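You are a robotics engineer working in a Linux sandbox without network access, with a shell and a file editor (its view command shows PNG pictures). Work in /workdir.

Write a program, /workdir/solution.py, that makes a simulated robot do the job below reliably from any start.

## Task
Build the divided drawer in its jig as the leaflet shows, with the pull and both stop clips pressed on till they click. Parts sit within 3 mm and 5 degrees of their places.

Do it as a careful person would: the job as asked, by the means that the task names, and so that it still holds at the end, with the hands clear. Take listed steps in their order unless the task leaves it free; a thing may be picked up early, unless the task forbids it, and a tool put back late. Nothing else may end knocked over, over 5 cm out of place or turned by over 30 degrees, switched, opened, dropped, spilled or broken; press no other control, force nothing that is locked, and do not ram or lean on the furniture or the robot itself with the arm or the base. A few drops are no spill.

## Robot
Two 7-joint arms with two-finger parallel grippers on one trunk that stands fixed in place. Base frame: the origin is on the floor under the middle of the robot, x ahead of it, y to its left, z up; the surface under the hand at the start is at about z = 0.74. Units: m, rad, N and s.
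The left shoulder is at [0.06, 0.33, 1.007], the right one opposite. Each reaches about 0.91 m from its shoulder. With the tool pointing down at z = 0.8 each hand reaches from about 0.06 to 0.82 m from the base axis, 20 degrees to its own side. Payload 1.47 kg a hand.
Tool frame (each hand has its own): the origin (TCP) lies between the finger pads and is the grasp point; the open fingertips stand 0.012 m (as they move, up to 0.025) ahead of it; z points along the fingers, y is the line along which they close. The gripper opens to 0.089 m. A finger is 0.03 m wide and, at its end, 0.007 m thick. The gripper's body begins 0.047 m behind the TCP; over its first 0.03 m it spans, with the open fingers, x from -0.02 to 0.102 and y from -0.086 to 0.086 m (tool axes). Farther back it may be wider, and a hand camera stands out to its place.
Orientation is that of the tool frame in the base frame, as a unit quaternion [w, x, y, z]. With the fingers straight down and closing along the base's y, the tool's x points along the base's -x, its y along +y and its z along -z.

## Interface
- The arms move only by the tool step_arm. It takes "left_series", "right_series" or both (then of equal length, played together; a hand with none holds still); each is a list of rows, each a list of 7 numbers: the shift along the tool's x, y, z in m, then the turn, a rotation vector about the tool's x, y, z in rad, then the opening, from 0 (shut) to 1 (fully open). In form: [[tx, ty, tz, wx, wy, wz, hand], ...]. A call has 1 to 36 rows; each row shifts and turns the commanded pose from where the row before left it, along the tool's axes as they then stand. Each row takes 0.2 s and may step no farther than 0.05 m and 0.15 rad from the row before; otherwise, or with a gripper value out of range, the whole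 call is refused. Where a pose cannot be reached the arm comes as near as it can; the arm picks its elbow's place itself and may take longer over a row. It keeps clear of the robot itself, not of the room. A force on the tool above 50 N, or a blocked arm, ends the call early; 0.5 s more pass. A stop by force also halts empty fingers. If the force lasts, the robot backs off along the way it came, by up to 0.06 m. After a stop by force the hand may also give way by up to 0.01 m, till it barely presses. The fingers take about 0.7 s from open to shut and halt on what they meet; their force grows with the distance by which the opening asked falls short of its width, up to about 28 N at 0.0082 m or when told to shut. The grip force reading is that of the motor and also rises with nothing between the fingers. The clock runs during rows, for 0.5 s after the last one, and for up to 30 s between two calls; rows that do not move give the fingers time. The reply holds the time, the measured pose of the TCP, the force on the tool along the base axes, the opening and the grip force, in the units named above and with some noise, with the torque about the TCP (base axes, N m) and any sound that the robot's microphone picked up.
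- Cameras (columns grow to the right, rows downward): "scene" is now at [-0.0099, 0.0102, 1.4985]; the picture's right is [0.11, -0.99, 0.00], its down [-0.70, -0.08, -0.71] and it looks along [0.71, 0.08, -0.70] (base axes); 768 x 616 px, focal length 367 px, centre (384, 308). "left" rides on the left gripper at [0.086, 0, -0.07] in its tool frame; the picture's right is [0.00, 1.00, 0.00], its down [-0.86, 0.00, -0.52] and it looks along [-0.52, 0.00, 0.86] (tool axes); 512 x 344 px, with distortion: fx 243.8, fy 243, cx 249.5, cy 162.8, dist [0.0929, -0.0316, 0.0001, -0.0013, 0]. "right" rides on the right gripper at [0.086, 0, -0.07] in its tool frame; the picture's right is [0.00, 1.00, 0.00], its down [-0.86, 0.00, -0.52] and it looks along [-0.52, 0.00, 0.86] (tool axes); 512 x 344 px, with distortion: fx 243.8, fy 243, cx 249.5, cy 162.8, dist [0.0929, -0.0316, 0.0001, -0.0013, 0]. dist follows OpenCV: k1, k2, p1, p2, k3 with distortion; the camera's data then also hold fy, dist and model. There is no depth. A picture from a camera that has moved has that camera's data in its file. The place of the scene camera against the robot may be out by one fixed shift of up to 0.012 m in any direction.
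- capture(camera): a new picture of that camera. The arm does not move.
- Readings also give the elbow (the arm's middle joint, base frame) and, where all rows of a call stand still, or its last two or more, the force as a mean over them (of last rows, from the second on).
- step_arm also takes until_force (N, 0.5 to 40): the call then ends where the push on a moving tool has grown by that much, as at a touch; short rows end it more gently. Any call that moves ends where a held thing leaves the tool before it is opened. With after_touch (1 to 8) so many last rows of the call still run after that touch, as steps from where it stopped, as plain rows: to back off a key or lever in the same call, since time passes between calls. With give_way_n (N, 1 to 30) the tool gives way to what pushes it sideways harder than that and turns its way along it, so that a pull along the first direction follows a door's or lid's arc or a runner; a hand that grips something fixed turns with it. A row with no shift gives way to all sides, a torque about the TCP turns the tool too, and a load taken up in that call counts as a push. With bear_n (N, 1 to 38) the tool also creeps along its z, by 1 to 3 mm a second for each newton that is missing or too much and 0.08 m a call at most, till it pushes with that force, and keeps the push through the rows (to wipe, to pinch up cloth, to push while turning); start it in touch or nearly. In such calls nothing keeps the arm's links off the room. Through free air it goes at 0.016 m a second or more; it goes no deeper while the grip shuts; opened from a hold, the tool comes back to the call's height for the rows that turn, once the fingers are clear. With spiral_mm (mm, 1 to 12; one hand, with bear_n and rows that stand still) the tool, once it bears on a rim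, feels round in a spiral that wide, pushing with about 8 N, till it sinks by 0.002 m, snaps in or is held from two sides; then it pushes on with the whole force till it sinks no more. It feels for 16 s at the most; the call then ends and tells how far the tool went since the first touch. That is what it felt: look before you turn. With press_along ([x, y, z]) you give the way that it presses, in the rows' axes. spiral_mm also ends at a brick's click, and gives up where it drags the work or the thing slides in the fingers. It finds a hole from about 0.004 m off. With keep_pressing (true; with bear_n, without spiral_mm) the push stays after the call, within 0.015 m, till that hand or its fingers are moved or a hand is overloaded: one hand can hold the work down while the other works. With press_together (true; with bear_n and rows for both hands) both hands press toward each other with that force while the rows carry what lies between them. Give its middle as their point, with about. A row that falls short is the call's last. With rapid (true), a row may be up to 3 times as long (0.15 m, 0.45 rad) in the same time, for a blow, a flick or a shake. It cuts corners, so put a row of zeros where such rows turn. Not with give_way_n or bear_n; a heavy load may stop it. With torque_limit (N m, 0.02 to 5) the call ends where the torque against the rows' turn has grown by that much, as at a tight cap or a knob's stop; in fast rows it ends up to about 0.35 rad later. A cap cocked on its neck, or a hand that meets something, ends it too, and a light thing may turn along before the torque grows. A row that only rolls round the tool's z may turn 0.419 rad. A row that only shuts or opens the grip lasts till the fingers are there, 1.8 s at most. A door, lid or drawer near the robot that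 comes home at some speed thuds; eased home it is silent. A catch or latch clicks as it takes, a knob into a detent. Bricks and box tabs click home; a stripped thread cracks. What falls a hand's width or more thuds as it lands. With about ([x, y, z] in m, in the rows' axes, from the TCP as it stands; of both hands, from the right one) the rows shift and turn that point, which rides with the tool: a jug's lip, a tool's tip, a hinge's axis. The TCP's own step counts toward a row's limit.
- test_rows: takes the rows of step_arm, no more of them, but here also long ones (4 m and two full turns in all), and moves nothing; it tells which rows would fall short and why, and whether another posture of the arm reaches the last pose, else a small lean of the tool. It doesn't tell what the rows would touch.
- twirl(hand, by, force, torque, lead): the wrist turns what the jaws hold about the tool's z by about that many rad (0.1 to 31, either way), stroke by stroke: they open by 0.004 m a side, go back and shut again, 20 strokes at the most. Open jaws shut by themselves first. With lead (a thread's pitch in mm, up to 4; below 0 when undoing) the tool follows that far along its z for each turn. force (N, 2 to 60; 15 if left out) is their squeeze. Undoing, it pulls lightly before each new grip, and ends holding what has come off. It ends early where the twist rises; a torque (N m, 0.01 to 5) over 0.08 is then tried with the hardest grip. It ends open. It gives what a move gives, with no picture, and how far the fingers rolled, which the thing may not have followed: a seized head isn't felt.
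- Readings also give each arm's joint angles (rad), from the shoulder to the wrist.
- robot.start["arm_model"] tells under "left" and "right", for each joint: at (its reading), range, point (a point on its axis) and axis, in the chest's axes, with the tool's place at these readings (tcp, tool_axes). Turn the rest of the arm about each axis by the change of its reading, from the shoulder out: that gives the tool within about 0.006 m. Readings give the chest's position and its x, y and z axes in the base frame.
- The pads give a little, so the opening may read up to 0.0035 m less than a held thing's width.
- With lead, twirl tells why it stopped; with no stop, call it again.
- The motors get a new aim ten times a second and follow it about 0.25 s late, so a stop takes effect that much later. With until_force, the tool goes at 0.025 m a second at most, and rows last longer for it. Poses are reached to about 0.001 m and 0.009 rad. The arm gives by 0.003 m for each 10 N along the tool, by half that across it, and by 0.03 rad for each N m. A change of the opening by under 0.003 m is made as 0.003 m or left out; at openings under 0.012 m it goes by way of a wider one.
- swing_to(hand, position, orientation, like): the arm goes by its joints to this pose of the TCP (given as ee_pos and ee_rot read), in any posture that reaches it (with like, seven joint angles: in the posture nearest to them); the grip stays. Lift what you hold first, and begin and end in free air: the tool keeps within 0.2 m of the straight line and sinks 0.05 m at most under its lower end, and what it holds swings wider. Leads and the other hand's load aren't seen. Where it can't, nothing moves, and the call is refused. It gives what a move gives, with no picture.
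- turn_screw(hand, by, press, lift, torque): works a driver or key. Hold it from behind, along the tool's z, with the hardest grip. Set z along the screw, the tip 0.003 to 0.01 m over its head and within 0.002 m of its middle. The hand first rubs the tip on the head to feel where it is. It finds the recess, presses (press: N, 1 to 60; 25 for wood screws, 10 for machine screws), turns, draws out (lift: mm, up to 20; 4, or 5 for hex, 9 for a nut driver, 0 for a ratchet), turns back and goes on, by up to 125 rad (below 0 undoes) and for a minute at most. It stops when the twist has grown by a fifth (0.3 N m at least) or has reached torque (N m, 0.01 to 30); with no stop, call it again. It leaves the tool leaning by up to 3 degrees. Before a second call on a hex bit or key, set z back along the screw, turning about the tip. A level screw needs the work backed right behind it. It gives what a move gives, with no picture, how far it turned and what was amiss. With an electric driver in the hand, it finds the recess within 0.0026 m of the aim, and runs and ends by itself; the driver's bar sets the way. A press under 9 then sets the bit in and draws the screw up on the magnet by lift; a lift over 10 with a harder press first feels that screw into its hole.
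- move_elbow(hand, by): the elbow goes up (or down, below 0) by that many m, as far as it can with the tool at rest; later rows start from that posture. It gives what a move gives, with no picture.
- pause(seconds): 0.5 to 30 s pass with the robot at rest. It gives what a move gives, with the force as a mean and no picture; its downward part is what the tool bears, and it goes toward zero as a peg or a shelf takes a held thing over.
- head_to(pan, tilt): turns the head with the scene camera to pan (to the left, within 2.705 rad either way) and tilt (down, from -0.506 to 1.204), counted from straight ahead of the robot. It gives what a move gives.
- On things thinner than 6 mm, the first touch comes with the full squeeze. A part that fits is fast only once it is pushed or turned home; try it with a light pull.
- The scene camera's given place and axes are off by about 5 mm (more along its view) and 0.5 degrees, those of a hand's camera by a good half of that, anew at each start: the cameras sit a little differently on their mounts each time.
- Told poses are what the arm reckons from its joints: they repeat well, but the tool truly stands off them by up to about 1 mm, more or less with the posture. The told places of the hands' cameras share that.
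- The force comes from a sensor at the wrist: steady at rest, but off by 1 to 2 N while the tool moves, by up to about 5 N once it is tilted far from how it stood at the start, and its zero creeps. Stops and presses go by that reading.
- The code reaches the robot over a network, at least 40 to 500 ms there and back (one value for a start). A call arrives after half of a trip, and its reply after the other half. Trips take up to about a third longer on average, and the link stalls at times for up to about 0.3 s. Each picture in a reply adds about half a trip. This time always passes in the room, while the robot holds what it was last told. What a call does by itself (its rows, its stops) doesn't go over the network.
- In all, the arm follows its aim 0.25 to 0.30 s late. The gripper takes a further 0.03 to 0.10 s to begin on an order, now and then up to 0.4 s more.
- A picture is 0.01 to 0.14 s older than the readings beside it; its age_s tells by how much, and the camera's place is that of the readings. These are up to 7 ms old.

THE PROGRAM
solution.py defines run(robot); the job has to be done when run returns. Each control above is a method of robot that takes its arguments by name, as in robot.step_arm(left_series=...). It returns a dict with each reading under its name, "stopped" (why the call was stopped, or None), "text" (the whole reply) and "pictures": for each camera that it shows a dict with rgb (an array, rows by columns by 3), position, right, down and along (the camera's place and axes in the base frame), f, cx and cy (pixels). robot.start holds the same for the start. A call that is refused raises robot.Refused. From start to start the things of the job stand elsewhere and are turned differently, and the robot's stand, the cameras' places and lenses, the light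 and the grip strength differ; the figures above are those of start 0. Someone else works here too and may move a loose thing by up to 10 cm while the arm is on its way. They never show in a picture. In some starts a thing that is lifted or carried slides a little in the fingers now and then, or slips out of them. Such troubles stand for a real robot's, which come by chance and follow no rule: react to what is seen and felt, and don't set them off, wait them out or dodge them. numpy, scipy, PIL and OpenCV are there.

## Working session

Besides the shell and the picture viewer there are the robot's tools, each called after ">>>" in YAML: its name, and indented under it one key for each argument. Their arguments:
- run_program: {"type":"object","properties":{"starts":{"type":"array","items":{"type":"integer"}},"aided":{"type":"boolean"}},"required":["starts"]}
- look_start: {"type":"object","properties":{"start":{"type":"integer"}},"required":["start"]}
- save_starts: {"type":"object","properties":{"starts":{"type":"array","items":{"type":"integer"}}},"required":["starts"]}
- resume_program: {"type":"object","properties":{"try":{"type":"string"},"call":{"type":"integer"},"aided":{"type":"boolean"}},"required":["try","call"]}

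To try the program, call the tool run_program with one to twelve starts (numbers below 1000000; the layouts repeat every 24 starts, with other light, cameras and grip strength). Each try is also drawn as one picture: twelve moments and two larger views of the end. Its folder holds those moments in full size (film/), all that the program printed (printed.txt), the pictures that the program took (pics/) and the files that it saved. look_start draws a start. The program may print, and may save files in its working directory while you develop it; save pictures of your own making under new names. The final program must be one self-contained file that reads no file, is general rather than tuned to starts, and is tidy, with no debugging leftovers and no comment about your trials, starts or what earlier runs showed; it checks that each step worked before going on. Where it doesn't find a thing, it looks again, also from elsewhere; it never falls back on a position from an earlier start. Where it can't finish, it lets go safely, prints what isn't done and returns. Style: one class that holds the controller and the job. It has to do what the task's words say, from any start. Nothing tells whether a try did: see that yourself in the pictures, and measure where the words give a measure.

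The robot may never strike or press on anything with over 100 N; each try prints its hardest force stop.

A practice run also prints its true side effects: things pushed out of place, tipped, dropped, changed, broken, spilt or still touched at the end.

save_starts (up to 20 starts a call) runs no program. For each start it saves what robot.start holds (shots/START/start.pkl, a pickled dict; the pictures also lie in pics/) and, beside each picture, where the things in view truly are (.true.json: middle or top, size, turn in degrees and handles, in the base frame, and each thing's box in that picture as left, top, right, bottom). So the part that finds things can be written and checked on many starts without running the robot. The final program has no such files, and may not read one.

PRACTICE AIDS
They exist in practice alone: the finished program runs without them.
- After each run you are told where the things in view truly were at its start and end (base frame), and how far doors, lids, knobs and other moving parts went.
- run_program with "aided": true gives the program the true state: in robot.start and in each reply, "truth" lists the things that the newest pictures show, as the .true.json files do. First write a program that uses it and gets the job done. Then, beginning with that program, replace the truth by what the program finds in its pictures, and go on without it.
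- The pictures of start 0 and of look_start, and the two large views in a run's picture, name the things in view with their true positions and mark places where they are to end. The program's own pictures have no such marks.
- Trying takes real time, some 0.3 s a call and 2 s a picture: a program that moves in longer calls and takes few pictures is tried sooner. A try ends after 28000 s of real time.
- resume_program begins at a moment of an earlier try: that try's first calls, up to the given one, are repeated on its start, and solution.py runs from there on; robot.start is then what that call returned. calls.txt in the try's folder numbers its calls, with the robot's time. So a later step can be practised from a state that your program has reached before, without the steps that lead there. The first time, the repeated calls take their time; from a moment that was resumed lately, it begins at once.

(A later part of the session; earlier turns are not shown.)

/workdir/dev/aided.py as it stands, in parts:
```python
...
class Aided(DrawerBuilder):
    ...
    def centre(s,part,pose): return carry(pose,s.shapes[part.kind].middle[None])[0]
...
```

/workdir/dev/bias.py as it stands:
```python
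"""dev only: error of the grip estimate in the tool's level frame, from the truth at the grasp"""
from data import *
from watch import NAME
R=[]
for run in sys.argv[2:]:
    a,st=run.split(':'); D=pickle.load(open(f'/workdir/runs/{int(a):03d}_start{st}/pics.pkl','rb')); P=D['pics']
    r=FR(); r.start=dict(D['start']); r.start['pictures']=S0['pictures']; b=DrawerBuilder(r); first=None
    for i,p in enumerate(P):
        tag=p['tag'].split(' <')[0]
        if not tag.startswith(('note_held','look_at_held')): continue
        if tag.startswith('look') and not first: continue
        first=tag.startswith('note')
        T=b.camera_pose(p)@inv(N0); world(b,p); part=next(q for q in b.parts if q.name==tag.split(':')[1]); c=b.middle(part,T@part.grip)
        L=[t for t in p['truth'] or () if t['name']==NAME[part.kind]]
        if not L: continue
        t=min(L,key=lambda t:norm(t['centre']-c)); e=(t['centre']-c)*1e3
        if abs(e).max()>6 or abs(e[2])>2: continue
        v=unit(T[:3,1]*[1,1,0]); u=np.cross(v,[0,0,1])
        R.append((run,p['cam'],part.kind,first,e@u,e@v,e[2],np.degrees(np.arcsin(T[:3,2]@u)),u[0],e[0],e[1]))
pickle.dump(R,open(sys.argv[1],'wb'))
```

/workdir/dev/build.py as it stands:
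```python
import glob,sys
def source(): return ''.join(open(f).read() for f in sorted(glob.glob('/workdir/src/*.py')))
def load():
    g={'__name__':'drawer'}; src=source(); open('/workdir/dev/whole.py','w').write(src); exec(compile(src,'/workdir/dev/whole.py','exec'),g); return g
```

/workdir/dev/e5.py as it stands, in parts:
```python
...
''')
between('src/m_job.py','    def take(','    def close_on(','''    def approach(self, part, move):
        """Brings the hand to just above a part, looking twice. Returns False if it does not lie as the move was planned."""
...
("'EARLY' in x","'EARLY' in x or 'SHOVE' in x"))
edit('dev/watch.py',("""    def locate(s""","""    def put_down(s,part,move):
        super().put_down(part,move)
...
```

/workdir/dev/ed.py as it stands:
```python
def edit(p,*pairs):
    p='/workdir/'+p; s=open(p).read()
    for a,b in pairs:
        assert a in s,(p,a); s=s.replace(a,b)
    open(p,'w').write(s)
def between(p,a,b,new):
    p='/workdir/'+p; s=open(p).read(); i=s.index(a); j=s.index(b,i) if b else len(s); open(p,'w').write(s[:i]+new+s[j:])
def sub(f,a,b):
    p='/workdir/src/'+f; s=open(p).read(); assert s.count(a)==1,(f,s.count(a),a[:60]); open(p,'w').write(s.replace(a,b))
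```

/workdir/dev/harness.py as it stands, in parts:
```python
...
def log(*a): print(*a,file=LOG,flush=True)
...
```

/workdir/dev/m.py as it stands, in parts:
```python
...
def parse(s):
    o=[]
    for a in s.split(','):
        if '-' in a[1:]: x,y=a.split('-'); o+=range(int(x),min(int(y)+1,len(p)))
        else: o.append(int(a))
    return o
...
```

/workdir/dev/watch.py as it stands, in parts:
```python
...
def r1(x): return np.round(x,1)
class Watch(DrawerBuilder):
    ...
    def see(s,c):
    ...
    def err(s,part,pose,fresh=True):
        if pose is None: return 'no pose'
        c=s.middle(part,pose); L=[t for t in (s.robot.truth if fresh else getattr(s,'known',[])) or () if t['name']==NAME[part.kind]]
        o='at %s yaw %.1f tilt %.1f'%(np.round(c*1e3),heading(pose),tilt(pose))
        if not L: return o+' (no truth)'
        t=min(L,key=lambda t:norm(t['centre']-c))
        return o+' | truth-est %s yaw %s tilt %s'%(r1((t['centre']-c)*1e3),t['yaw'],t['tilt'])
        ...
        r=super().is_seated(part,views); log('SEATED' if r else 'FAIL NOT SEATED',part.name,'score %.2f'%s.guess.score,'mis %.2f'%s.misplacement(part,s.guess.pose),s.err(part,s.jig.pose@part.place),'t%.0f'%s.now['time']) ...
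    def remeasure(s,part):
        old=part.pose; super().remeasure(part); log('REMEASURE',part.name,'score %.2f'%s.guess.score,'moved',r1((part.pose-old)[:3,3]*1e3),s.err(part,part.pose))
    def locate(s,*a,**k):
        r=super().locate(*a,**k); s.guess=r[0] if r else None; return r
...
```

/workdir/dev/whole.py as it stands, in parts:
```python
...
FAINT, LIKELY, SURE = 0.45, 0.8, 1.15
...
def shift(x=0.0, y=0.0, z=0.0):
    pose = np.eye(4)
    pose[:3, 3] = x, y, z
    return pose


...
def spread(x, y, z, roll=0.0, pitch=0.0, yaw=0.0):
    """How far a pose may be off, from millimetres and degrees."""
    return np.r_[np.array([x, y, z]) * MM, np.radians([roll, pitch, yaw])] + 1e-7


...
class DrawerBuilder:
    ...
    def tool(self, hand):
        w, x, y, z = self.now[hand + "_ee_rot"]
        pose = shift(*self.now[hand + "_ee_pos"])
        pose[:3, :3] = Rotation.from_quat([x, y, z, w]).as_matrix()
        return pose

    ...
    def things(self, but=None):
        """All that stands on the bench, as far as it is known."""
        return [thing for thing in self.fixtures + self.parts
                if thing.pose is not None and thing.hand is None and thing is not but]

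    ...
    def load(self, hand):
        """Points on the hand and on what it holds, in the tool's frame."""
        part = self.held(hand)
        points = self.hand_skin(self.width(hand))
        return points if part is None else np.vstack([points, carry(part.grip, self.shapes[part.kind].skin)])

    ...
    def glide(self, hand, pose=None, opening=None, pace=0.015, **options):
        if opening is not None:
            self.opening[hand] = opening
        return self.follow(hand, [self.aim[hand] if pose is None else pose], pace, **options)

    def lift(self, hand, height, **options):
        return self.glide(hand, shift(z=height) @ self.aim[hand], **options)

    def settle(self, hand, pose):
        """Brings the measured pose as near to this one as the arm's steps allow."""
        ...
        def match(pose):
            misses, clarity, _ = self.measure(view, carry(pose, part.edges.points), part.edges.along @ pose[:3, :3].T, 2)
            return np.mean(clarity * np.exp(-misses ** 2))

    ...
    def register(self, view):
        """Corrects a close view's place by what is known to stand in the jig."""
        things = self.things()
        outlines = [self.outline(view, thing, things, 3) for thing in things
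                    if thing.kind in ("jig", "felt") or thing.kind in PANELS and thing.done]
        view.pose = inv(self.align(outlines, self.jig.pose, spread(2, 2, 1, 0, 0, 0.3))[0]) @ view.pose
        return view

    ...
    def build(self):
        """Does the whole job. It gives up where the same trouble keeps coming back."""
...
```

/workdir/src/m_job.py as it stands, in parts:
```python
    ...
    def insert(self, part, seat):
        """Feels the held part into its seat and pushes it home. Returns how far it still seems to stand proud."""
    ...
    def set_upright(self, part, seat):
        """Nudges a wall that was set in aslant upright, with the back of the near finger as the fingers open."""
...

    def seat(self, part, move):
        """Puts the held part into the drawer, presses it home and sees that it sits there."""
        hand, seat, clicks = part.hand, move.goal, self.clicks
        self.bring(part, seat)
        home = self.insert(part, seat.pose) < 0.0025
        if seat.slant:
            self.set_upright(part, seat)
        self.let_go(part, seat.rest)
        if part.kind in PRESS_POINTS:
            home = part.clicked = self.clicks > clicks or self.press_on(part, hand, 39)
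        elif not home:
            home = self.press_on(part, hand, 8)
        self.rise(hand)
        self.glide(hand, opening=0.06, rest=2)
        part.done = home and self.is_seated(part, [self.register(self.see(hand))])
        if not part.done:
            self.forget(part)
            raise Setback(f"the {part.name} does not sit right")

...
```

```bash
cd /workdir/dev && python3 bias.py /tmp/b26.pkl 26:216 26:217 26:218 26:219 26:5011 26:5006 && python3 bias.py /tmp/b24.pkl 24:210 24:211 24:212 24:213 24:214 24:215 && python3 - <<'E'
import pickle,numpy as np
for f in('/tmp/b24.pkl','/tmp/b26.pkl'):
    R=pickle.load(open(f,'rb')); print(f)
    for cam in('left','right'):
      for kind in sorted({r[2] for r in R}):
        for first in(True,False):
            L=np.array([r[4:] for r in R if r[1]==cam and r[2]==kind and r[3]==first])
            if len(L): print('%-6s%-14s%s n%3d u %.2f±%.2f v %.2f±%.2f z %.2f lean %.0f ux %.1f'%(cam,kind,'take' if first else 'seat',len(L),L[:,0].mean(),L[:,0].std(),L[:,1].mean(),L[:,1].std(),L[:,2].mean(),L[:,3].mean(),L[:,4].mean()))
R=pickle.load(open('/tmp/b26.pkl','rb'))
for r in R:
    if r[2]=='bin': print(r[0],r[1],r[3],np.round(r[4:],1))
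E
```

```text
/tmp/b24.pkl
left  back          take n  6 u -0.15±1.70 v 0.26±0.93 z 0.13 lean -25 ux -1.0
left  back          seat n  6 u -0.51±0.76 v 0.08±0.67 z 0.28 lean -25 ux -0.0
left  bin           take n  2 u 0.56±0.13 v -0.76±0.17 z -0.00 lean -20 ux -1.0
left  bin           seat n  1 u 0.86±0.00 v -1.27±0.00 z 0.42 lean -20 ux -1.0
left  clip          take n  4 u -1.00±1.96 v 0.14±0.64 z 0.21 lean -15 ux -0.3
left  clip          seat n  4 u -1.05±1.77 v -0.13±0.63 z 0.06 lean -15 ux -0.5
left  front         take n  6 u 1.17±1.85 v 0.27±0.98 z 0.12 lean -0 ux -0.3
left  front         seat n  6 u 0.17±1.09 v 0.57±0.61 z 0.35 lean -0 ux -0.0
left  long divider  take n 12 u 0.16±2.40 v -0.06±0.90 z 0.05 lean -10 ux -0.8
left  long divider  seat n 11 u 0.00±2.36 v -0.01±0.71 z 0.16 lean -11 ux 0.0
left  short divider take n  6 u -0.51±1.49 v 0.49±0.73 z -0.01 lean -3 ux -0.3
left  short divider seat n  6 u -0.22±1.52 v 0.61±0.87 z -0.42 lean -3 ux -0.3
right bin           take n 17 u -1.44±1.00 v -0.10±0.49 z 0.18 lean -11 ux -0.7
right bin           seat n 15 u -1.46±1.02 v 0.05±0.63 z 0.36 lean -10 ux -0.9
right clip          take n  9 u -0.83±0.99 v -0.01±0.55 z 0.37 lean -12 ux -0.6
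right clip          seat n  9 u -0.88±0.82 v 0.05±0.53 z 0.22 lean -12 ux -0.8
right long divider  take n  1 u -0.65±0.00 v -0.04±0.00 z 0.27 lean -0 ux 1.0
right long divider  seat n  1 u -0.57±0.00 v 0.80±0.00 z -0.16 lean -0 ux 0.0
right pull          take n  6 u -1.13±0.89 v -0.09±0.70 z 0.17 lean -3 ux -0.7
right pull          seat n  6 u -0.90±0.79 v 0.09±0.37 z 0.13 lean -3 ux 0.0
right short divider take n  6 u -0.46±1.14 v -0.01±0.69 z 0.29 lean 0 ux -0.7
right short divider seat n  6 u -0.52±1.28 v 0.34±0.47 z 0.09 lean 0 ux -0.7
right side          take n 12 u -0.61±0.97 v -0.05±0.62 z 0.67 lean -5 ux -0.7
right side          seat n 11 u -0.90±0.63 v 0.03±0.61 z 0.02 lean -5 ux -0.1
/tmp/b26.pkl
left  back          take n  8 u 0.68±1.03 v 0.14±0.74 z 0.11 lean -9 ux -0.7
left  back          seat n  7 u 0.34±0.93 v -0.01±0.85 z 0.08 lean -11 ux -0.0
left  bin           take n  1 u 0.05±0.00 v 0.69±0.00 z 0.25 lean -20 ux -1.0
left  bin           seat n  1 u 0.25±0.00 v 0.96±0.00 z 0.38 lean -20 ux -1.0
left  clip          take n  7 u -1.01±1.36 v -0.19±0.90 z 0.04 lean -8 ux -0.6
left  clip          seat n  6 u -0.87±1.17 v -0.10±0.61 z 0.23 lean -10 ux -1.0
left  front         take n  7 u 0.25±1.26 v -0.20±0.84 z 0.11 lean -0 ux -0.1
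left  front         seat n  5 u 0.62±1.04 v 0.10±0.91 z 0.09 lean -0 ux 0.0
left  long divider  take n 13 u -0.01±1.84 v 0.01±0.87 z 0.20 lean -6 ux -0.9
left  long divider  seat n 13 u 0.02±1.88 v -0.19±0.75 z 0.42 lean -6 ux -0.0
left  pull          take n  3 u -0.75±2.03 v 0.61±0.04 z -0.04 lean -10 ux 0.1
left  pull          seat n  2 u 0.50±0.97 v 0.67±0.23 z -0.22 lean -15 ux 0.0
left  short divider take n  7 u 0.14±1.64 v -0.41±0.68 z 0.25 lean -1 ux 0.1
left  short divider seat n  6 u 0.18±1.84 v -0.26±0.55 z 0.15 lean -2 ux 0.0
left  side          take n  1 u -4.24±0.00 v -0.92±0.00 z 0.85 lean -20 ux -1.0
left  side          seat n  1 u -4.04±0.00 v -0.15±0.00 z -0.05 lean -20 ux -1.0
right bin           take n 18 u -1.15±1.37 v -0.22±0.46 z 0.23 lean -9 ux -0.7
right bin           seat n 15 u -0.91±1.10 v -0.28±0.47 z 0.33 lean -7 ux -0.7
right clip          take n  5 u -1.34±0.67 v -0.08±0.55 z 0.37 lean -14 ux -0.5
right clip          seat n  5 u -1.01±1.19 v 0.02±0.37 z 0.72 lean -14 ux -0.2
right pull          take n  3 u 0.22±0.44 v 0.52±0.33 z 0.18 lean -10 ux 0.2
right pull          seat n  3 u -0.57±0.79 v -0.73±0.37 z 0.06 lean -10 ux 0.0
right short divider take n  6 u -0.47±1.16 v 0.16±0.42 z 0.30 lean 0 ux -0.3
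right short divider seat n  6 u -0.48±0.83 v -0.13±0.62 z 0.17 lean 0 ux -0.3
right side          take n 11 u -0.96±0.84 v 0.04±0.63 z 0.78 lean -5 ux -0.8
right side          seat n 10 u -0.50±0.72 v -0.19±0.72 z 0.49 lean -5 ux 0.2
26:216 right True [ -1.7  -0.4   0.4 -29.7  -1.    1.8  -0. ]
26:216 right True [ -2.3   0.2   0.6 -29.8  -1.    2.2  -0.5]
26:216 right True [-2.1 -0.2  0.4 -9.9 -0.8  1.8 -1. ]
26:216 right False [-2.5 -0.7  0.6 -9.8 -1.   2.5  0.7]
26:216 right True [-2.7 -0.5  1.1  0.1 -1.   2.7  0.5]
26:216 right False [-2.5 -0.   0.9  0.1 -1.   2.5  0. ]
26:217 right True [-0.6 -1.2  0.3  0.  -0.7  1.3  0.3]
26:217 right False [-1.  -0.6  0.  -0.1 -1.   1.   0.6]
26:217 right True [-2.4 -0.4  0.4 -0.1 -1.   2.4 -0.2]
26:217 right False [-1.4 -1.1  0.7 -0.2 -1.   1.4  1.1]
26:217 right True [-2.4 -0.1  0.3  0.1 -1.   2.4  0.3]
26:217 right False [-1.2 -1.2  0.7  0.1 -1.   1.2  1.2]
26:218 right True [  0.7  -0.6   0.  -19.4  -0.9  -0.4   0.8]
26:218 right False [  0.6   0.1  -0.1 -20.   -1.   -0.6  -0.1]
26:218 right True [  0.    0.4   0.6 -20.   -0.   -0.4   0. ]
26:218 right False [ -0.3  -0.2   0.3 -20.1  -1.    0.3   0.2]
26:218 right True [ -0.6  -0.5   0.3 -29.8  -1.    0.7   0.5]
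26:218 right False [ -0.7  -0.1  -0.  -30.   -1.    0.7   0.1]
26:219 right True [-2.7 -0.5  0.1  0.1 -0.7  2.2 -1.6]
26:219 right False [-2.7 -0.   0.4  0.2 -1.   2.7  0. ]
26:219 right True [-2.4 -0.3 -0.2 -0.1 -0.9  2.2 -0.9]
26:219 right True [-1.7 -0.6 -0.2  0.  -0.6  1.6 -0.9]
26:219 right False [-1.9 -0.2 -0.1  0.2 -1.   1.9  0.2]
26:5011 left True [  0.1   0.7   0.3 -20.   -1.   -0.   -0.7]
26:5011 left False [  0.3   1.    0.4 -20.2  -1.   -0.3  -1. ]
26:5011 right True [  0.1   0.7   0.  -20.   -0.9   0.1  -0.7]
26:5011 right False [ -0.1   0.2  -0.1 -20.1  -1.    0.1  -0.2]
26:5011 right True [-1.3  0.1 -0.1 -9.9 -0.9  1.1 -0.7]
26:5011 right False [-1.   0.3  0.4 -9.9 -1.   1.  -0.3]
26:5006 right True [-1.2 -0.2  0.  -0.   1.  -1.1 -0.5]
26:5006 right False [-0.2 -0.6  0.7 -0.2  1.  -0.2 -0.6]
26:5006 right True [ 0.1  0.6 -0.1 -0.  -0.9  0.1 -0.6]
26:5006 right False [ 0.4  0.4  0.3  0.  -1.  -0.4 -0.4]
26:5006 right True [ 2.4 -0.4  0.3 -0.1 -0.6 -1.7 -1.7]
26:5006 right False [ 0.9 -0.5  0.3 -0.   1.   0.9 -0.5]
```

```bash
cd /workdir && cp -r src src_026 && python3 - <<'E'
import sys; sys.path.insert(0,'dev')
from ed import *
sub('m_job.py','''    def seat(self, part, move):
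''','''    def centre(self, part, seat):
        """Shifts a bin that is still held to the middle of its compartment, by a picture that shows both."""
        hand = part.hand
        self.glide(hand, rest=1)
        view = self.register(self.see(hand))
        guess = self.locate(part, [seat], [view], spread(3, 3, 0, 0, 0, 1), self.things())[0]
        way = (seat - guess.pose)[:2, 3]
        if guess.score > LIKELY and 0.0008 < norm(way) < 0.004:
            self.settle(hand, shift(*way, 0.002) @ self.tool(hand))
            self.lift(hand, -0.002, pace=0.001, rest=1)

    def seat(self, part, move):
''')
sub('m_job.py','''            self.set_upright(part, seat)
''','''            self.set_upright(part, seat)
        elif home and part.kind == "bin":
            self.centre(part, seat.pose)
''')
edit('dev/watch.py',('''    def remeasure(s,part):''','''    def centre(s,part,seat):
        super().centre(part,seat); log('CENTRE',part.name,'score %.2f'%s.guess.score,'seen off',r1((s.guess.pose-seat)[:2,3]*1e3),s.err(part,seat))
    def remeasure(s,part):'''))
E
for s in 216 5006; do echo == $s; python3 dev/lg.py runs/026_start$s/log.txt | sed 's/ | LOOK s[0-9.]* err \[[^]]*\]//g; s/ | REMEASURE[^|]*//g' | grep -v "^#[0-9]* [a-z ]* [LR][-0-9a-z]*\( \.\)\? ok \(rm \)\?$" | cut -c1-600; done
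```

```text
== 216
== 5006Traceback (most recent call last):
  File "/workdir/dev/lg.py", line 14, in <module>
    elif k=='CALIB' and float(l.split()[2])<.8: out.append(l)
                        ~~~~~^^^^^^^^^^^^^^
ValueError: could not convert string to float: '(([0.1,'
Traceback (most recent call last):
  File "/workdir/dev/lg.py", line 14, in <module>
    elif k=='CALIB' and float(l.split()[2])<.8: out.append(l)
                        ~~~~~^^^^^^^^^^^^^^
ValueError: could not convert string to float: '(([2.5,'
```

```bash
cd /workdir && sed -i "/elif k=='CALIB'/d" dev/lg.py && cat > dev/q.sh <<'E'
for f in "$@"; do echo == $f; python3 /workdir/dev/lg.py $f/log.txt | sed 's/ | LOOK s[0-9.]* err \[[^]]*\]//g; s/ | REMEASURE[^|]*//g' | grep -v "^#[0-9]* [a-z ]* [LR][-0-9a-z]*\( \.\)\? ok \(rm \)\?$" | cut -c1-520; done
E
sh dev/q.sh runs/026_start216 runs/026_start5006
```

```text
== runs/026_start216

SURVEY jig [609.8 79 740] -0.2 t264 
#173 left side L20 . . ok 
#278 left short divider L0 . | SEATED left short divider score 1.64 mis 0.06 truth-est [2.1 0.5 0.3] yaw 0.0 tilt 0 t655 
#309 far long divider L0 . | HELD slide [0.1 0.4 -0.9] [0.1 11.9 0.3] err [0.5 3.1 1.3] tilt 11 | SB far long divider did not go in F:put_aside | id p77 [488 -254 761] y-90 t0 ok ok ok ok | SEATED right short divider score 1.33 mis 0.98 truth-est [0.4 0.5 0.3] yaw 0.0 tilt 0 t836 ok 
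#385 far long divider L10 | HELD slide [-0.4 -0 2] [0 -3 -0] err [-0.4 -0.2 3.6] tilt 0 ok rm 
#454 green bin R30 | #468 stopped in row 10 (right hand): the held thing left the tool; the comm | SB green bin slipped out of the fingers | id p103 [698 -395 762] y-100 t0 ok ok ok | SEATED right side score 0.78 mis 0.17 truth-est [-0.4 -0 -0.2] yaw 180.0 tilt 0 t1074 ok ok ok ok 
#500 green bin R30 | HELD slide [-5 -0 8.7] [-0 0.5 0] err [ 2. -0.3 0.7] tilt 1 ok 
#531 yellow bin R10 | LOOK s-0.31 err None | SB yellow bin is not where it was | id p119 [489 -392 762] y56 t0 
#577 blue bin R30>30w50@49,-437 
#600 blue bin R0 . | SEATED blue bin score 2.02 mis 0.38 truth-est [2.3 0.9 0.3] yaw 90.0 tilt 0 t1358 
#627 pull L0 | HELD slide [0 -0 6] [-0 -0 0] err [-0.3 -1.8 2.1] tilt 3 ok 
#683 left clip R-34>65w24@117,-331 tilt119>20>0 | id p146 [734 -239 754] y150 t0 
#717 left clip R40 . . . | SEATED left clip score 2.11 mis 0.47 truth-est [-0 2.3 -0] yaw 90.0 tilt 0 t1696 
#811 right clip L-34>65w24@-143,-359 tilt119>20>0 | id p160 [472 -293 754] y29 t0 
#844 right clip L10 . ok ok ok ok | SEATED right side score 0.67 mis 0.23 truth-est [0.6 -0 -0.2] yaw -180.0 tilt 0 t1881 ok ok ok ok ok ok | SEATED blue bin score 2.71 mis 0.76 truth-est [2.3 0.9 0.3] yaw 90.0 tilt 0 t1881 ok ok ok | BUILT t1881
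== runs/026_start5006

SURVEY jig [460.8 30.2 740] 0.1 t303 
#109 back L0 | #124 stopped in row 5 (left hand): the held thing left the tool; the comman | SB back slipped out of the fingers | id p38 [454 394 778] y-180 t0 
#135 back L0 . | HELD slide [-0 0 0] [0 -1 -0] err [ 0.6 -1.2 0.1] tilt 1 | HELD slide [-0 0 1] [-0 -1 0] err [ 0.7 -1.8 2. ] tilt 0 | HELD slide [0.3 -0 -1.7] [0.3 0.8 -0] err [ 0.2 -0.4 0.6] tilt 1 | HELD slide [-0.3 0 1.2] [-0.3 -0.3 -0] err [ 0.3 -1.8 1.8] tilt 0 | HELD slide [-0.1 0 2.5] [-0 -0.5 0] err [ 0.5 -1.9 1.8] tilt 0 | HELD slide [-0.1 -0 -1.5] [0 2.5 -0] err [ 0.5 -0. 0.4] tilt 2 | SB back did not go in F:put_aside | id p52 [651 380 774] y60 t0 
#322 front L0 | #335 stopped in row 4 (left hand): the held thing left the tool; the comman | SB front slipped out of the fingers | id p68 [456 444 778] y0 t0 ok 
#363 front L0 | HELD slide [-0 -0 5] [-0 0 0] err [ 0.6 -0.9 0.4] tilt 0 . ok rm 
#460 right side R0 | HELD slide [-0 0 6.5] [0 -0 0] err [-0.2 -0.3 0.6] tilt 0 ok rm 
#541 left short divider L0 | SB left short divider slipped out of the fingers | #554 stopped in row 3 (left hand): the held thing left the tool; the comman | id p116 [454 251 765] y-180 t0 ok ok ok ok ok 
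#661 near long divider L0 | HELD slide [-0 -0 3.5] [0 -2 -0] err [ 0.3 -0.2 5.6] tilt 0 ok 
#817 left clip L0>0w24@-138,-241 tilt119>119>119 | id p174 [322 -211 750] y-120 t119 
#849 left clip L0>0w24@-130,-238 tilt119>119>119 | id p180 [331 -210 750] y-1 t119 
#882 left clip R59>-40w24@-108,-260 tilt119>20>0 | id p186 [346 -216 754] y-150 t0 
#958 right clip R0>0w24@-68,-442 tilt119>119>119 | id p198 [392 -410 750] y-149 t119 
#989 right clip R59>-40w24@-58,-421 tilt119>20>0 | id p204 [396 -402 754] y150 t0 
#1017 right clip R0 . . ok ok ok ok | SEATED right side score 0.70 mis 0.22 truth-est [-1 -0.2 -0.2] yaw -180.0 tilt 0 t2467 ok ok ok ok ok ok ok ok ok ok | BUILT t2467
```

```bash
cd /workdir && awk '$1>=109 && $1<=175 || (f && !/^[0-9]/){print; f=1} $1+0>175{f=0}' runs/026_start5006/log.txt | cut -c1-200 | head -90
```

```text
109 pic 33 scene glance < review < advance:right clip rss510 22:49:24
MOVE back L0
110 swing l 0 t339 [449.5 395.2 869.9] F [-0.1  0.1 -0.1] w88.9 
111 step_ l 2 t341 [449.4 393.9 869.8] F [-0.1  0.1 -0. ] w88.9 
112 pic 34 left approach:back < make_move:back < advance:back rss510 22:50:37
LOOK back 1 score 1.18 moved [1.3 0.1 0. ] at [451. 394. 778.] yaw -179.8 tilt 0.0 | truth-est [-0.8  0.6 -0. ] yaw 0.0 tilt 0
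113 step_ l 1 t343 [449.3 394.  869.8] F [-0.   0.1  0. ] w31.5 
114 step_ l 3 t344 [450.  394.1 841.2] F [-0.1  0.1  0.2] w31.5 
115 pic 35 left approach:back < make_move:back < advance:back rss510 22:50:41
LOOK back 2 score 1.24 moved [0. 0. 0.] at [451. 394. 778.] yaw -179.8 tilt 0.0 | truth-est [-0.8  0.6 -0. ] yaw 0.0 tilt 0
116 step_ l 3 t347 [450.  394.1 841.3] F [-0.1  0.1  0.2] w31.5 
117 step_ l 3 t348 [451.6 394.2 841.3] F [-0.1  0.1  0.2] w31.5 
118 step_ l 3 t350 [450.6 393.9 841.4] F [ 0.1 -0.   0.1] w31.5 
119 step_ l 9 t352 [450.5 394.1 805.8] F [-0.1 -0.1  0.2] w31.5 {'until_force': 6} T [ 1. -2.  1.]
120 step_ l 2 t354 [450.6 394.1 806.1] F [-0.1 -0.1  0.1] w31.5 
121 step_ l 3 t355 [450.6 394.2 806. ] F [-0.1  0.4  0.3] w16.1 
122 pic 36 left note_held:back < take:back < make_move:back rss510 22:50:51
123 step_ l 5 t358 [450.8 394.4 841.4] F [-0.1 -0.1 -2.1] w16.1 {'until_force': 15} T [ 0. -3.  0.]
124 step_ l 30 t361 [460.1 363.8 880.6] F [-0.2  0.1  0.1] w0.0  stopped in row 5 (left hand): the held thing left the tool; the commanded pose is now the measured one
SETBACK the back slipped out of the fingers
125 swing l 0 t363 [ 199.5  549.9 1052.6] F [-0.2 -0.2  0.1] w0.0 
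126 pic 37 scene glance < review < advance:right clip rss510 22:51:05
127 swing l 0 t367 [436.4 324.9 934. ] F [-0.1  0.   0.1] w0.0 
128 step_ l 2 t369 [436.3 325.5 934.5] F [-0.1  0.1  0.1] w88.9 
129 pic 38 left inspect < examine:back < find:back rss510 22:51:13
130 swing l 0 t373 [503.3 363.9 935. ] F [-0.1  0.   0. ] w88.9 
131 step_ l 2 t374 [503.4 363.5 934.8] F [-0.2  0.1  0. ] w88.9 
132 pic 39 left inspect < examine:back < find:back rss510 22:51:19
133 swing l 0 t378 [436.3 403.3 934.3] F [ 0.1 -0.2  0. ] w88.9 
134 step_ l 2 t379 [436.5 403.2 934.3] F [ 0.1 -0.2  0. ] w88.9 
135 pic 40 left inspect < examine:back < find:back rss510 22:51:23
IDENT back from [459. 364. 760.] pics [38, 39, 40] score 1.36 at [454. 394. 778.] yaw -179.8 tilt 0.0 | truth-est [ 0.6  1.3 -0. ] yaw 0.0 tilt 0 cpu 48
MOVE back L0
136 swing l 0 t413 [454.2 393.6 869.3] F [0.1 0.1 0.1] w88.9 
137 step_ l 2 t414 [454.2 393.7 869.4] F [0.1 0.  0.1] w88.9 
138 pic 41 left approach:back < make_move:back < advance:back rss510 22:53:00
LOOK back 1 score 1.18 moved [ 0.9  0.3 -0. ] at [455. 394. 778.] yaw -179.8 tilt 0.0 | truth-est [-0.3  1.  -0. ] yaw 0.0 tilt 0
139 step_ l 1 t417 [454.2 393.7 869.4] F [0.1 0.  0.1] w31.5 
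140 step_ l 3 t418 [455.1 393.9 840.6] F [0.  0.  0.1] w31.5 
141 pic 42 left approach:back < make_move:back < advance:back rss510 22:53:04
LOOK back 2 score 1.26 moved [ 0.1 -0.   0. ] at [455. 394. 778.] yaw -179.8 tilt 0.0 | truth-est [-0.4  1.  -0. ] yaw 0.0 tilt 0
142 step_ l 3 t420 [455.2 393.9 840.7] F [-0.  -0.   0.1] w31.5 
143 step_ l 9 t423 [455.7 394.1 805.8] F [0.1 0.  0.4] w31.5 {'until_force': 6} T [-2.  0.  0.]
144 step_ l 2 t424 [455.8 394.1 806.1] F [ 0.1 -0.   0.3] w31.5 
145 step_ l 3 t426 [455.7 394.2 806.1] F [-0.2  0.2  0.4] w16.1 
146 pic 43 left note_held:back < take:back < make_move:back rss510 22:53:12
147 step_ l 5 t429 [455.3 393.7 841. ] F [-0.2 -0.1 -2. ] w16.1 {'until_force': 15} T [-1. -3.  0.]
148 step_ l 29 t437 [558.4  28.2 856.4] F [ 0.2  0.2 -1.9] w16.1 
149 step_ l 2 t438 [558.4  28.2 852.8] F [ 0.  -0.2 -1.9] w16.1 
150 pic 44 left look_at_held:back < insert:back < seat:back rss510 22:53:30
HELD back slide [ 0. -0.  0.] [-0.  0. -0.] at [558.  30. 825.] yaw 90.0 tilt 0.2 | truth-est [ 0.6 -0.3  0.3] yaw -90.0 tilt 0
151 step_ l 4 t442 [558.2  28.3 827.1] F [ 0.  -0.2 -2. ] w16.1 
152 step_ l 14 t444 [557.9  28.1 821.8] F [-0.2 -0.1 -1.8] w16.1 {'until_force': 3} STOP:touch T [ 1. -3.  0.]
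153 step_ l 1 t445 [558.6  28.5 826.6] F [ 0.  0. -2.] w16.1 
154 step_ l 3 t447 [558.1  26.2 827.1] F [ 0. -0. -2.] w16.1 
155 step_ l 3 t448 [558.2  26.2 827.6] F [-0.2 -0.1 -2. ] w16.1 
156 step_ l 3 t449 [558.2  26.4 827.1] F [-0.1 -0.1 -1.9] w16.1 
157 step_ l 14 t452 [557.9  26.6 822.6] F [ 0.1  0.1 -1.8] w16.1 {'until_force': 3} STOP:touch T [-2.  0.  1.]
158 step_ l 1 t453 [558.6  26.4 826.6] F [ 0.1  0.1 -2. ] w16.1 
159 step_ l 3 t454 [558.5  29.6 827. ] F [-0.1 -0.2 -1.9] w16.1 
160 step_ l 3 t456 [557.5  29.6 826.8] F [-0.1 -0.1 -1.9] w16.1 
161 step_ l 13 t458 [556.8  28.9 820. ] F [-0.2 -0.6 -1.1] w16.1 {'until_force': 3} STOP:touch T [9. 0. 2.]
162 step_ l 6 t460 [556.7  28.5 814.3] F [-0.3 -1.5 -2.3] w16.1 {'until_force': 8} STOP:touch T [-21.  -1.   5.]
163 step_ l 2 t462 [557.4  31.  827. ] F [ 0.  -0.1 -2.3] w16.1 
164 step_ l 3 t463 [558.7  29.9 827.2] F [-0.2 -0.  -1.9] w16.1 
165 step_ l 3 t464 [558.5  27.9 827. ] F [-0.2  0.1 -1.9] w16.1 
166 step_ l 3 t466 [558.6  27.2 826.6] F [-0.2  0.  -1.9] w16.1 
167 step_ l 3 t467 [558.8  28.3 827.2] F [-0.1  0.  -2. ] w16.1 
168 step_ l 14 t470 [558.7  28.2 822.3] F [-0.5  0.  -1.5] w16.1 {'until_force': 3} STOP:touch T [-6. -2. -5.]
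169 step_ l 1 t471 [559.6  27.7 827. ] F [-0.2 -0.2 -2.1] w16.1 
170 pic 45 left look_at_held:back < insert:back < seat:back rss510 22:54:13
HELD back slide [-0.  0.  0.] [ 0. -1. -0.] at [559.  30. 799.] yaw 90.4 tilt 0.7 | truth-est [ 0.6 -1.2  0.1] yaw -90.0 tilt 1
171 step_ l 3 t474 [557.3  28.3 827.1] F [-0.1 -0.1 -1.9] w16.1 
172 step_ l 14 t477 [557.1  28.3 820.8] F [-0.2 -0.1 -1.7] w16.1 {'until_force': 3} STOP:touch T [ 0. -2.  1.]
173 step_ l 1 t478 [557.2  28.5 827. ] F [-0.1  0.1 -1.9] w16.1 
174 step_ l 3 t480 [559.1  27.3 826.9] F [-0.1  0.  -1.9] w16.1 
175 step_ l 3 t481 [559.1  25.5 827. ] F [-0.1  0.1 -1.9] w16.1 
```

```bash
cd /workdir && awk '$1+0>=176 && $1+0<=300' runs/026_start5006/log.txt | grep until_force | cut -c1-150; grep -n -A14 "MOVE back" runs/026_start5006/log.txt | tail -3; awk '$1+0>=300 && $1+0<=325' runs/026_start5006/log.txt | cut -c1-150; grep "HELD back" runs/026_start5006/log.txt | tail -1
```

```text
177 step_ l 14 t485 [559.   26.6 822.7] F [-0.2  0.1 -1.8] w16.1 {'until_force': 3} STOP:touch T [-3. -2. -1.]
181 step_ l 14 t491 [558.1  30.  821.9] F [-0.7  0.3 -1.5] w16.1 {'until_force': 3} STOP:touch T [3. 0. 8.]
185 step_ l 14 t498 [556.7  27.3 822.2] F [-0.5  0.9 -0.9] w16.1 {'until_force': 3} STOP:touch T [-9.  0. -6.]
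189 step_ l 13 t505 [556.7  29.3 819. ] F [-0.1  0.  -1.8] w16.1 {'until_force': 3} STOP:touch T [-1. -1.  3.]
190 step_ l 5 t506 [557.2  29.5 815.1] F [-0.3  0.9 -1.3] w16.1 {'until_force': 8} STOP:touch T [-7. -3. -1.]
194 step_ l 13 t513 [557.5  24.9 823. ] F [-0.8 -0.2 -2. ] w16.1 {'until_force': 3} STOP:touch T [-3.  0.  4.]
197 step_ l 14 t518 [558.   31.3 824.5] F [-0.2 -0.4 -1.1] w16.1 {'until_force': 3} STOP:touch T [ 7. -2.  1.]
201 step_ l 14 t524 [558.5  28.7 821.8] F [-2.3  0.7  0.4] w16.1 {'until_force': 3} STOP:touch T [24.  9. 24.]
207 step_ l 13 t535 [555.7  28.8 820.3] F [-0.2  0.  -1.9] w16.1 {'until_force': 3} STOP:touch T [-2. -5.  0.]
213 step_ l 14 t544 [558.5  26.4 822.6] F [-0.2  0.  -1.7] w16.1 {'until_force': 3} STOP:touch T [ 0. -2.  1.]
217 step_ l 13 t551 [558.3  31.3 822.1] F [ 0.  -0.6 -1.3] w16.1 {'until_force': 3} STOP:touch T [ 4. -1.  0.]
221 step_ l 13 t557 [556.3  25.  821.9] F [-0.2  0.  -0.5] w16.1 {'until_force': 3} STOP:touch T [-22.  -3.  -2.]
227 step_ l 13 t567 [556.6  30.2 821.1] F [-0.4 -2.4  0.1] w16.1 {'until_force': 3} STOP:touch T [11. -6.  0.]
233 step_ l 14 t576 [560.3  26.9 825.8] F [-0.3 -0.2 -1.2] w16.1 {'until_force': 3} STOP:touch T [ 9. -3.  1.]
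238 step_ l 14 t583 [559.1  29.5 825. ] F [ 0.   0.  -1.8] w16.1 {'until_force': 3} STOP:touch T [-2. -1. -1.]
241 step_ l 14 t588 [555.9  26.7 823.4] F [-0.4 -0.1 -1.7] w16.1 {'until_force': 3} STOP:touch T [1. 2. 4.]
245 step_ l 13 t595 [556.5  29.4 821.1] F [-0.1 -0.1 -1.7] w16.1 {'until_force': 3} STOP:touch T [-1. -3.  1.]
246 step_ l 6 t597 [556.2  30.2 816.2] F [-0.4  0.  -1.6] w16.1 {'until_force': 8} STOP:touch T [ 1. -3.  0.]
250 step_ l 13 t603 [560.2  24.9 828.2] F [-0.2  0.2 -0.9] w16.1 {'until_force': 3} STOP:touch T [16. -5.  0.]
253 step_ l 14 t607 [559.6  30.9 827.3] F [-0.3 -0.1 -1.6] w16.1 {'until_force': 3} STOP:touch T [ 0. -6. -1.]
256 step_ l 14 t613 [556.2  25.9 821.4] F [-0.2  0.1 -1.3] w16.1 {'until_force': 3} STOP:touch T [-7. -4.  1.]
257 step_ l 6 t615 [556.4  25.7 818. ] F [-0.4  0.8  0.8] w16.1 {'until_force': 8} STOP:touch T [-32.  -1.  -3.]
262 step_ l 14 t623 [556.   30.6 823.2] F [-0.3 -0.5 -0.4] w16.1 {'until_force': 3} STOP:touch T [13. -3.  2.]
270 step_ l 24 t646 [648.7 378.4 803.4] F [-0.1  0.  -1.7] w16.1 {'until_force': 3} STOP:touch T [-3. -2.  0.]
294 step_ l 9 t716 [651.7 381.2 801.8] F [-0.1 -0.1  0. ] w31.8 {'until_force': 6} T [ 0. -1.  1.]
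298 step_ l 5 t722 [651.3 380.9 836.9] F [ 0.2  0.2 -1.8] w16.1 {'until_force': 15} T [-4.  3.  0.]
342-296 step_ l 3 t719 [651.6 381.2 801.9] F [-0.8  0.2  0.2] w16.1 
343-297 pic 57 left note_held:back < take:back < make_move:back rss510 22:59:46
344-298 step_ l 5 t722 [651.3 380.9 836.9] F [ 0.2  0.2 -1.8] w16.1 {'until_force': 15} T [-4.  3.  0.]
300 step_ l 2 t731 [557.4  31.6 852.3] F [-0.5  0.1 -1.9] w16.1 
301 pic 58 left look_at_held:back < insert:back < seat:back rss510 23:00:03
302 step_ l 4 t734 [557.4  31.8 827.1] F [-0.1  0.1 -2.1] w16.1 
303 step_ l 14 t738 [557.2  31.8 814.7] F [-0.8  0.4 -1.4] w16.1 {'until_force': 3} T [ 3. -1.  9.]
304 step_ l 4 t740 [557.1  31.5 808.7] F [-1.5  0.5  1.1] w16.1 {'until_force': 8} STOP:touch T [33.  5. 23.]
305 step_ l 3 t741 [558.2  31.4 808.7] F [-0.3 -0.   0.1] w32.5 
306 step_ l 5 t743 [558.3  31.4 843.9] F [-0.2  0.   0. ] w32.5 
307 step_ l 2 t744 [558.1  31.7 869.2] F [ 0.   0.1 -0.2] w32.5 
308 step_ l 3 t746 [558.1  31.7 869.1] F [-0.2 -0.1  0. ] w60.5 
309 pic 59 left seat:back < make_move:back < advance:back rss510 23:00:21
310 swing l 0 t749 [548.1 318.3 976.5] F [ 0.  -0.1  0.1] w60.5 
311 swing l 0 t752 [ 390.2  507.7 1037.8] F [-0.2 -0.1  0.1] w60.5 
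312 swing l 0 t754 [ 199.   550.1 1051.9] F [ 0.1 -0.1  0.1] w60.5 
313 pic 60 scene glance < review < advance:right clip rss510 23:00:28
314 swing l 0 t758 [449.4 399.7 952.7] F [0.1 0.1 0.2] w60.5 
315 step_ l 2 t760 [449.1 400.1 952.7] F [-0.1  0.1  0.1] w88.6 
316 pic 61 left inspect < remeasure:front < advance:front rss510 23:00:36
317 swing l 0 t764 [488.1 466.  952.5] F [-0.1  0.2  0.2] w88.6 
318 step_ l 2 t765 [488.1 466.  952.5] F [-0.1  0.2  0.1] w88.6 
319 pic 62 left inspect < remeasure:front < advance:front rss510 23:00:41
320 swing l 0 t769 [411.4 467.2 952.6] F [-0.2 -0.1  0.2] w88.6 
321 step_ l 2 t770 [411.4 467.1 952.5] F [-0.1 -0.2  0.1] w88.6 
322 pic 63 left inspect < remeasure:front < advance:front rss510 23:00:46
323 swing l 0 t774 [450.5 444.1 869.5] F [-0.1 -0.1  0.1] w88.6 
324 step_ l 2 t775 [450.6 444.  869.8] F [-0.2 -0.   0.2] w88.6 
325 pic 64 left approach:front < make_move:front < advance:front rss510 23:00:50
HELD back slide [ 0. -0. -0.] [-0.  0.  0.] at [558.  30. 824.] yaw 90.0 tilt 0.3 | truth-est [ 0.5 -1.5  0.6] yaw -90.0 tilt 0
```

```bash
cd /workdir && cat > dev/hops.py <<'E'
import sys,re,glob,collections
S=collections.defaultdict(list)
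for f in sorted(sum([glob.glob(f'/workdir/runs/{int(a):03d}_start*/log.txt') for a in sys.argv[1:]],[])):
    cur=None
    for l in open(f):
        if l.startswith('HELD') and cur is None:
            cur=re.match(r'HELD (.*?) slide',l)[1]; z=[]
        elif cur and "{'until_force': 3}" in l and l[0].isdigit(): z.append('.')
        elif cur and "{'until_force': 8}" in l and z: z[-1]='o'
        elif cur and (l.startswith(('SETBACK','SEATED','FAIL')) ):
            k=cur.split(' ',1)[1] if ' ' in cur else cur
            S[k].append(''.join(z)+('X' if not l.startswith('SEATED') else '')); cur=None
for k,v in S.items(): print(k,len(v),'first try',sum(len(x)==1 for x in v),[x for x in v if len(x)>1])
E
python3 dev/hops.py 23 24 26
```

```text
back 20 first try 8 ['....ooooo', '..o', 'oooooo', '..o', '..............o', '......o', 'o..oo', '....o', 'o...o', '..o', '..o.o..oo', '..o.....o...........o..o.X']
front 19 first try 8 ['..o.o', '...........oo', '...o', '..o.o..oo...o..o', '....ooooo.ooooo.oooooo.ooX', '.o', '....o', 'o.ooo.o.o..o', '....o.oo', '.o', '.o...o']
side 37 first try 23 ['oooooooooooooooooooooooooX', '.....o', '...o', '..o', '.o', '..o', '.o', '.o', '....o', '....o', '..o', '.o', '..o', '....o']
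short divider 36 first try 35 ['.o']
long divider 37 first try 31 ['..o', '......o', '.o', 'o..oo', 'o.ooX', '.o']
bin 54 first try 54 []
pull 18 first try 12 ['..o', 'oo', 'oo', 'o.o', 'oo.o', 'oo']
clip 35 first try 11 ['...o', '.......o', 'oo', '..o', 'oX', '..o', 'oo', '...ooo...o..oo.o', '.oo', '..o', '..o', 'oo', '......o', '.......ooooooooX', '..o', '.o..ooooo.o', '..o', 'oo.oo', 'ooo', '..o', '.o', 'o...o', 'ooo', '...oooo']
```

```bash
cd /workdir && python3 -c "
import sys; sys.path.insert(0,'dev')
import build; build.load()" && awk 'length>120{c++} length>130{d++} END{print c,d}' dev/whole.py; python3 -m pyflakes dev/whole.py 2>&1 | head; python3 - <<'E'
import ast,re,collections
s=open('/workdir/dev/whole.py').read(); t=ast.parse(s)
words=collections.Counter(re.findall(r'[A-Za-z_][A-Za-z_0-9]*',s))
for n in ast.walk(t):
    if isinstance(n,ast.FunctionDef) and words[n.name]<2: print('unused fn',n.name)
    if isinstance(n,ast.FunctionDef):
        names=collections.Counter(x.id for x in ast.walk(n) if isinstance(x,ast.Name) and isinstance(x.ctx,ast.Load))
        for a in n.args.args:
            if a.arg not in names and a.arg!='self': print('unused arg',n.name,a.arg)
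        for x in ast.walk(n):
            if isinstance(x,ast.Name) and isinstance(x.ctx,ast.Store) and x.id not in names and x.id!='_': print('unused var',n.name,x.id)
        if 'self' in [a.arg for a in n.args.args] and 'self' not in names: print('no self',n.name)
for n in t.body:
    if isinstance(n,ast.Assign):
        for x in ast.walk(n):
            if isinstance(x,ast.Name) and isinstance(x.ctx,ast.Store) and words[x.id]<2: print('unused const',x.id)
attrs=collections.Counter(x.attr for x in ast.walk(t) if isinstance(x,ast.Attribute) and isinstance(x.ctx,ast.Load))
for x in ast.walk(t):
    if isinstance(x,ast.Attribute) and isinstance(x.ctx,ast.Store) and x.attr not in attrs: print('attr never read',x.attr)
    if isinstance(x,ast.Call) and getattr(x.func,'id','')=='Record':
        for k in x.keywords:
            if k.arg and k.arg not in attrs: print('field never read',k.arg,x.lineno)
print([n.name for n in t.body if isinstance(n,ast.ClassDef)], sum(isinstance(n,ast.FunctionDef) and not ast.get_docstring(n) for n in ast.walk(t)))
E
awk 'length>120{print FILENAME":"FNR": "length}' src/*.py | wc -l; awk 'length>120{print FILENAME":"FNR": "$0}' src/*.py
```

```text
53 8
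python3.13: No module named pyflakes
no self site
no self cues
no self forget
['Record', 'Setback', 'DrawerBuilder'] 48
53
src/a1_init.py:25:                              place=shift(x * MM, y * MM, z * MM) @ turn("z", yaw), shaken=False, clicked=False, done=False)
src/d_move.py:112:         steps = [max(norm((b - a)[:3, 3]) / 0.025, norm(rotation_vector(inv(a) @ b)) / 0.1) for a, b in zip(tools, tools[1:])]
src/d_move.py:115:         return self.follow(hand, [self.forward(hand, path[0] + share * (joints - path[0]))[0] for share in shares] + [pose], 0.03)
src/d_move.py:135:         """Lines over the bench from one place to another. A small part had best go round the drawer, and off the rim."""
src/d_move.py:143:                 line = np.transpose([np.interp(np.linspace(0, lengths[-1], 60), lengths, values) for values in points.T])
src/e_plan.py:34:                 (hand, site.rest is None) == (tried.hand, tried.taking) and np.abs(tool - tried.tool)[:3].dot([1, 1, 1, 15]).max() < 0.4
src/e_plan.py:101:                         found.append(Record(pose=held, approach=pivot @ turn(axis, skew) @ inv(pivot) @ held, width=width,
src/e_plan.py:121:                     found += self.grasps_along(frame @ spin, [face @ spin[:3, :3] for face in faces], width, spacing, poses)
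src/e_plan.py:200:         """Sites at a place for each way of turning the part. It is let go at each (roll, pitch); the first is its rest."""
src/e_plan.py:223:         tools = self.low_way(part, hand, grasp, move.start.pose @ grasp.pose, self.access(hand, grasp, move.start), move.goal, 1)
src/e_plan.py:257:         rise = next((rise for rise in (0.035, 0.05, 0.07) if self.clearance(part.kind, shift(z=rise) @ pose, things) > 0.006), 0.09)
src/e_plan.py:316:                 for lean, offset, spare in itertools.product((0, 15, 30, 45, -15), (0, 7, -7), (12, 5)) if width < 0.075 else ():
src/e_plan.py:332:         options = [(rest, self.passing_grasps(part, poses[rest]) if part.kind in PANELS else self.righting(part, poses[rest])[0])
src/e_plan.py:349:         for facing, lean, height, aside in itertools.product(range(0, 360, 90), (0, 20, 35, 45), (4, 11), (0, 4, -4, 8, -8)):
src/e_plan.py:355:             found.append(Record(pose=pose, approach=pose, width=0, opening=0, cost=lean / 40 + (height + abs(aside)) / 10))
src/e_plan.py:362:         grasps, skin = grasps[::len(grasps) // 400 + 1], carry(part.pose, self.box_skin(self.shapes[part.kind].cells, 0.005))
src/e_plan.py:372:                     and all(overlap(way * share) <= overlap(0) + 3 for share in np.linspace(0, 1, int(distance / 0.007)))
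src/e_plan.py:392:             goals = list(itertools.islice((goal for goal in berths if onward(self.site(part, goal.rest, start.others))), 24))
src/e_plan.py:394:             for first, second in sorted(itertools.product(firsts, seconds), key=lambda pair: pair[0].cost + pair[1].cost):
src/e_plan.py:419:             if all(joints is not None and self.is_clear(hand, joints, tool, self.hand_skin(FULL_OPENING), start.others, 0.03)
src/f_view.py:6:         pose[:3, :3] = Rotation.from_matrix(np.transpose([picture[key] for key in ("right", "down", "along")])).as_matrix()
src/f_view.py:14:         lens = np.array([[picture["f"], 0, picture["cx"]], [0, picture.get("fy", picture["f"]), picture["cy"]], [0, 0, 1]])
src/f_view.py:41:             odds[colour] = (1 + (((tones - np.float32(middle)) @ axes) ** 2).sum(2) / 8) ** -5.5 / (along * across * bright)
src/f_view.py:81:             for cells in (np.c_[shape.middle - shape.size / 2, shape.middle + shape.size / 2].reshape(1, 6), shape.cells):
src/f_view.py:84:                 rows = rows[((enter < leave) & (leave > 0) & (enter < 1 - 0.0006 / norm(rays[rows], axis=1)[:, None])).any(1)]
src/f_view.py:100:                     cost = lean / 400 + abs(joints[6]) / 50 + 3 * extra + 0.5 * self.hidden(eye, target[None], things)[0]
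src/g_fit.py:28:         left, right = self.hidden(eye, eye + 9 * (np.vstack([points + across, points - across]) - eye), [thing]).reshape(2, -1)
src/g_fit.py:69:                 slopes[:, 0], slopes[:, 1] = gains @ frame[:3, :3], np.cross(points - frame[:3, 3], gains) @ frame[:3, :3]
src/g_fit.py:114:             cosine, sine, right, down, tint = np.moveaxis(np.float32(self.pick(self.cues(view, colour, blur), pixels)), 2, 0)
src/g_fit.py:121:         pixel = min(norm(outline.view.pose[:3, 3] - guess.frame[:3, 3]) / outline.view.lens[0, 0] for outline in outlines)
src/h_survey.py:45:                     outlines.append(Record(view=self.from_tool(view), points=carry(inward, points), along=along @ inward[:3, :3].T))
src/h_survey.py:59:         count, labels, stats, middles = cv2.connectedComponentsWithStats(cv2.morphologyEx(mask, cv2.MORPH_OPEN, np.ones((3, 3))))
src/h_survey.py:63:             found.append(Record(place=place, area=stats[label, cv2.CC_STAT_AREA] * norm(np.cross(right - place, down - place)),
src/h_survey.py:105:         for part in sorted((part for part in self.parts if part.kind in PANELS), key=lambda part: -self.shapes[part.kind].size[0]):
src/i_find.py:35:         """The pixels that have a part's colour. The pull mirrors the room, so it is only a bit duller than the bench."""
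src/i_find.py:50:             for patch, height in itertools.product(self.patches(view, self.looks_like(part, view), shape.middle[2], alike), heights):
src/i_find.py:74:         return Record(**{**vars(view), "tints": {colour: tint}, "maps": {"edges": view.maps["edges"] * (1 - edges[..., None])}})
src/i_find.py:106:         """The best guess at the pose of a part near a place: as it stood, as it belongs, flat on the bench, or anyhow."""
src/i_find.py:119:         free = self.locate(part, self.tumbled(part, place), fresh, spread(15, 15, 15, 20, 20, 20), things, blurs=(8, 5, 3, 1.5))
src/i_find.py:166:                 changed &= cv2.dilate(self.cover(view, thing.pose, self.shapes[thing.kind].cells), np.ones((11, 11))) == 0
src/i_find.py:168:         merits = [(min(patch.area / usual, 1) - norm((patch.place - self.middle(part, part.seen))[:2]) / 0.5, patch.place)
src/i_find.py:169:                   for patch in self.patches(view, changed, 0.025) if 0.3 < patch.area / usual < 12 and self.is_on_bench(patch.place)]
src/i_find.py:260:         """Corrects the pose of a part that is about to be taken. It counts as lost if the newest view does not show it."""
src/i_find.py:297:             misses, clarity, _ = self.measure(view, carry(pose, part.edges.points), part.edges.along @ pose[:3, :3].T, 2)
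src/i_find.py:309:         places = [self.jig.pose @ part.place @ turn("z", flip) for flip in ((0, 180) if part.kind in SYMMETRIC else (0,))]
src/m_job.py:5:         """Brings the hand to just above a part, looking twice. Returns False if it does not lie as the move was planned."""
src/m_job.py:77:         guess = self.locate(part, [self.tool(giver) @ part.grip], views, spread(6, 1, 6, 1, 8, 1), (), self.tool(giver), (8, 4, 2))[0]
src/m_job.py:103:         """Sets the held part on the bench, feeling for it. Unless it simply stands there, it has to be looked at anew."""
src/m_job.py:123:                  for site in self.berths(part, place, things, [rest]) if self.access(hand, part.grasp, site) is not None)
src/m_job.py:130:         """Small shifts of a seat at which to feel for the way in, the nearest first. A wall has more play lengthwise."""
src/m_job.py:240:             self.close_on(part, move.hand, move.grasp, part.pose, self.backed_off(part.pose @ move.grasp.approach, move.start.rise))
src/n_job.py:51:                 move = not self.next_move(part, later) and (self.next_move(part, self.things(), later) or self.shoving_move(part))
src/n_job.py:57:         """The part to move next, and its move. What hinders the next one in turn, where it lies or belongs, goes aside."""
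```

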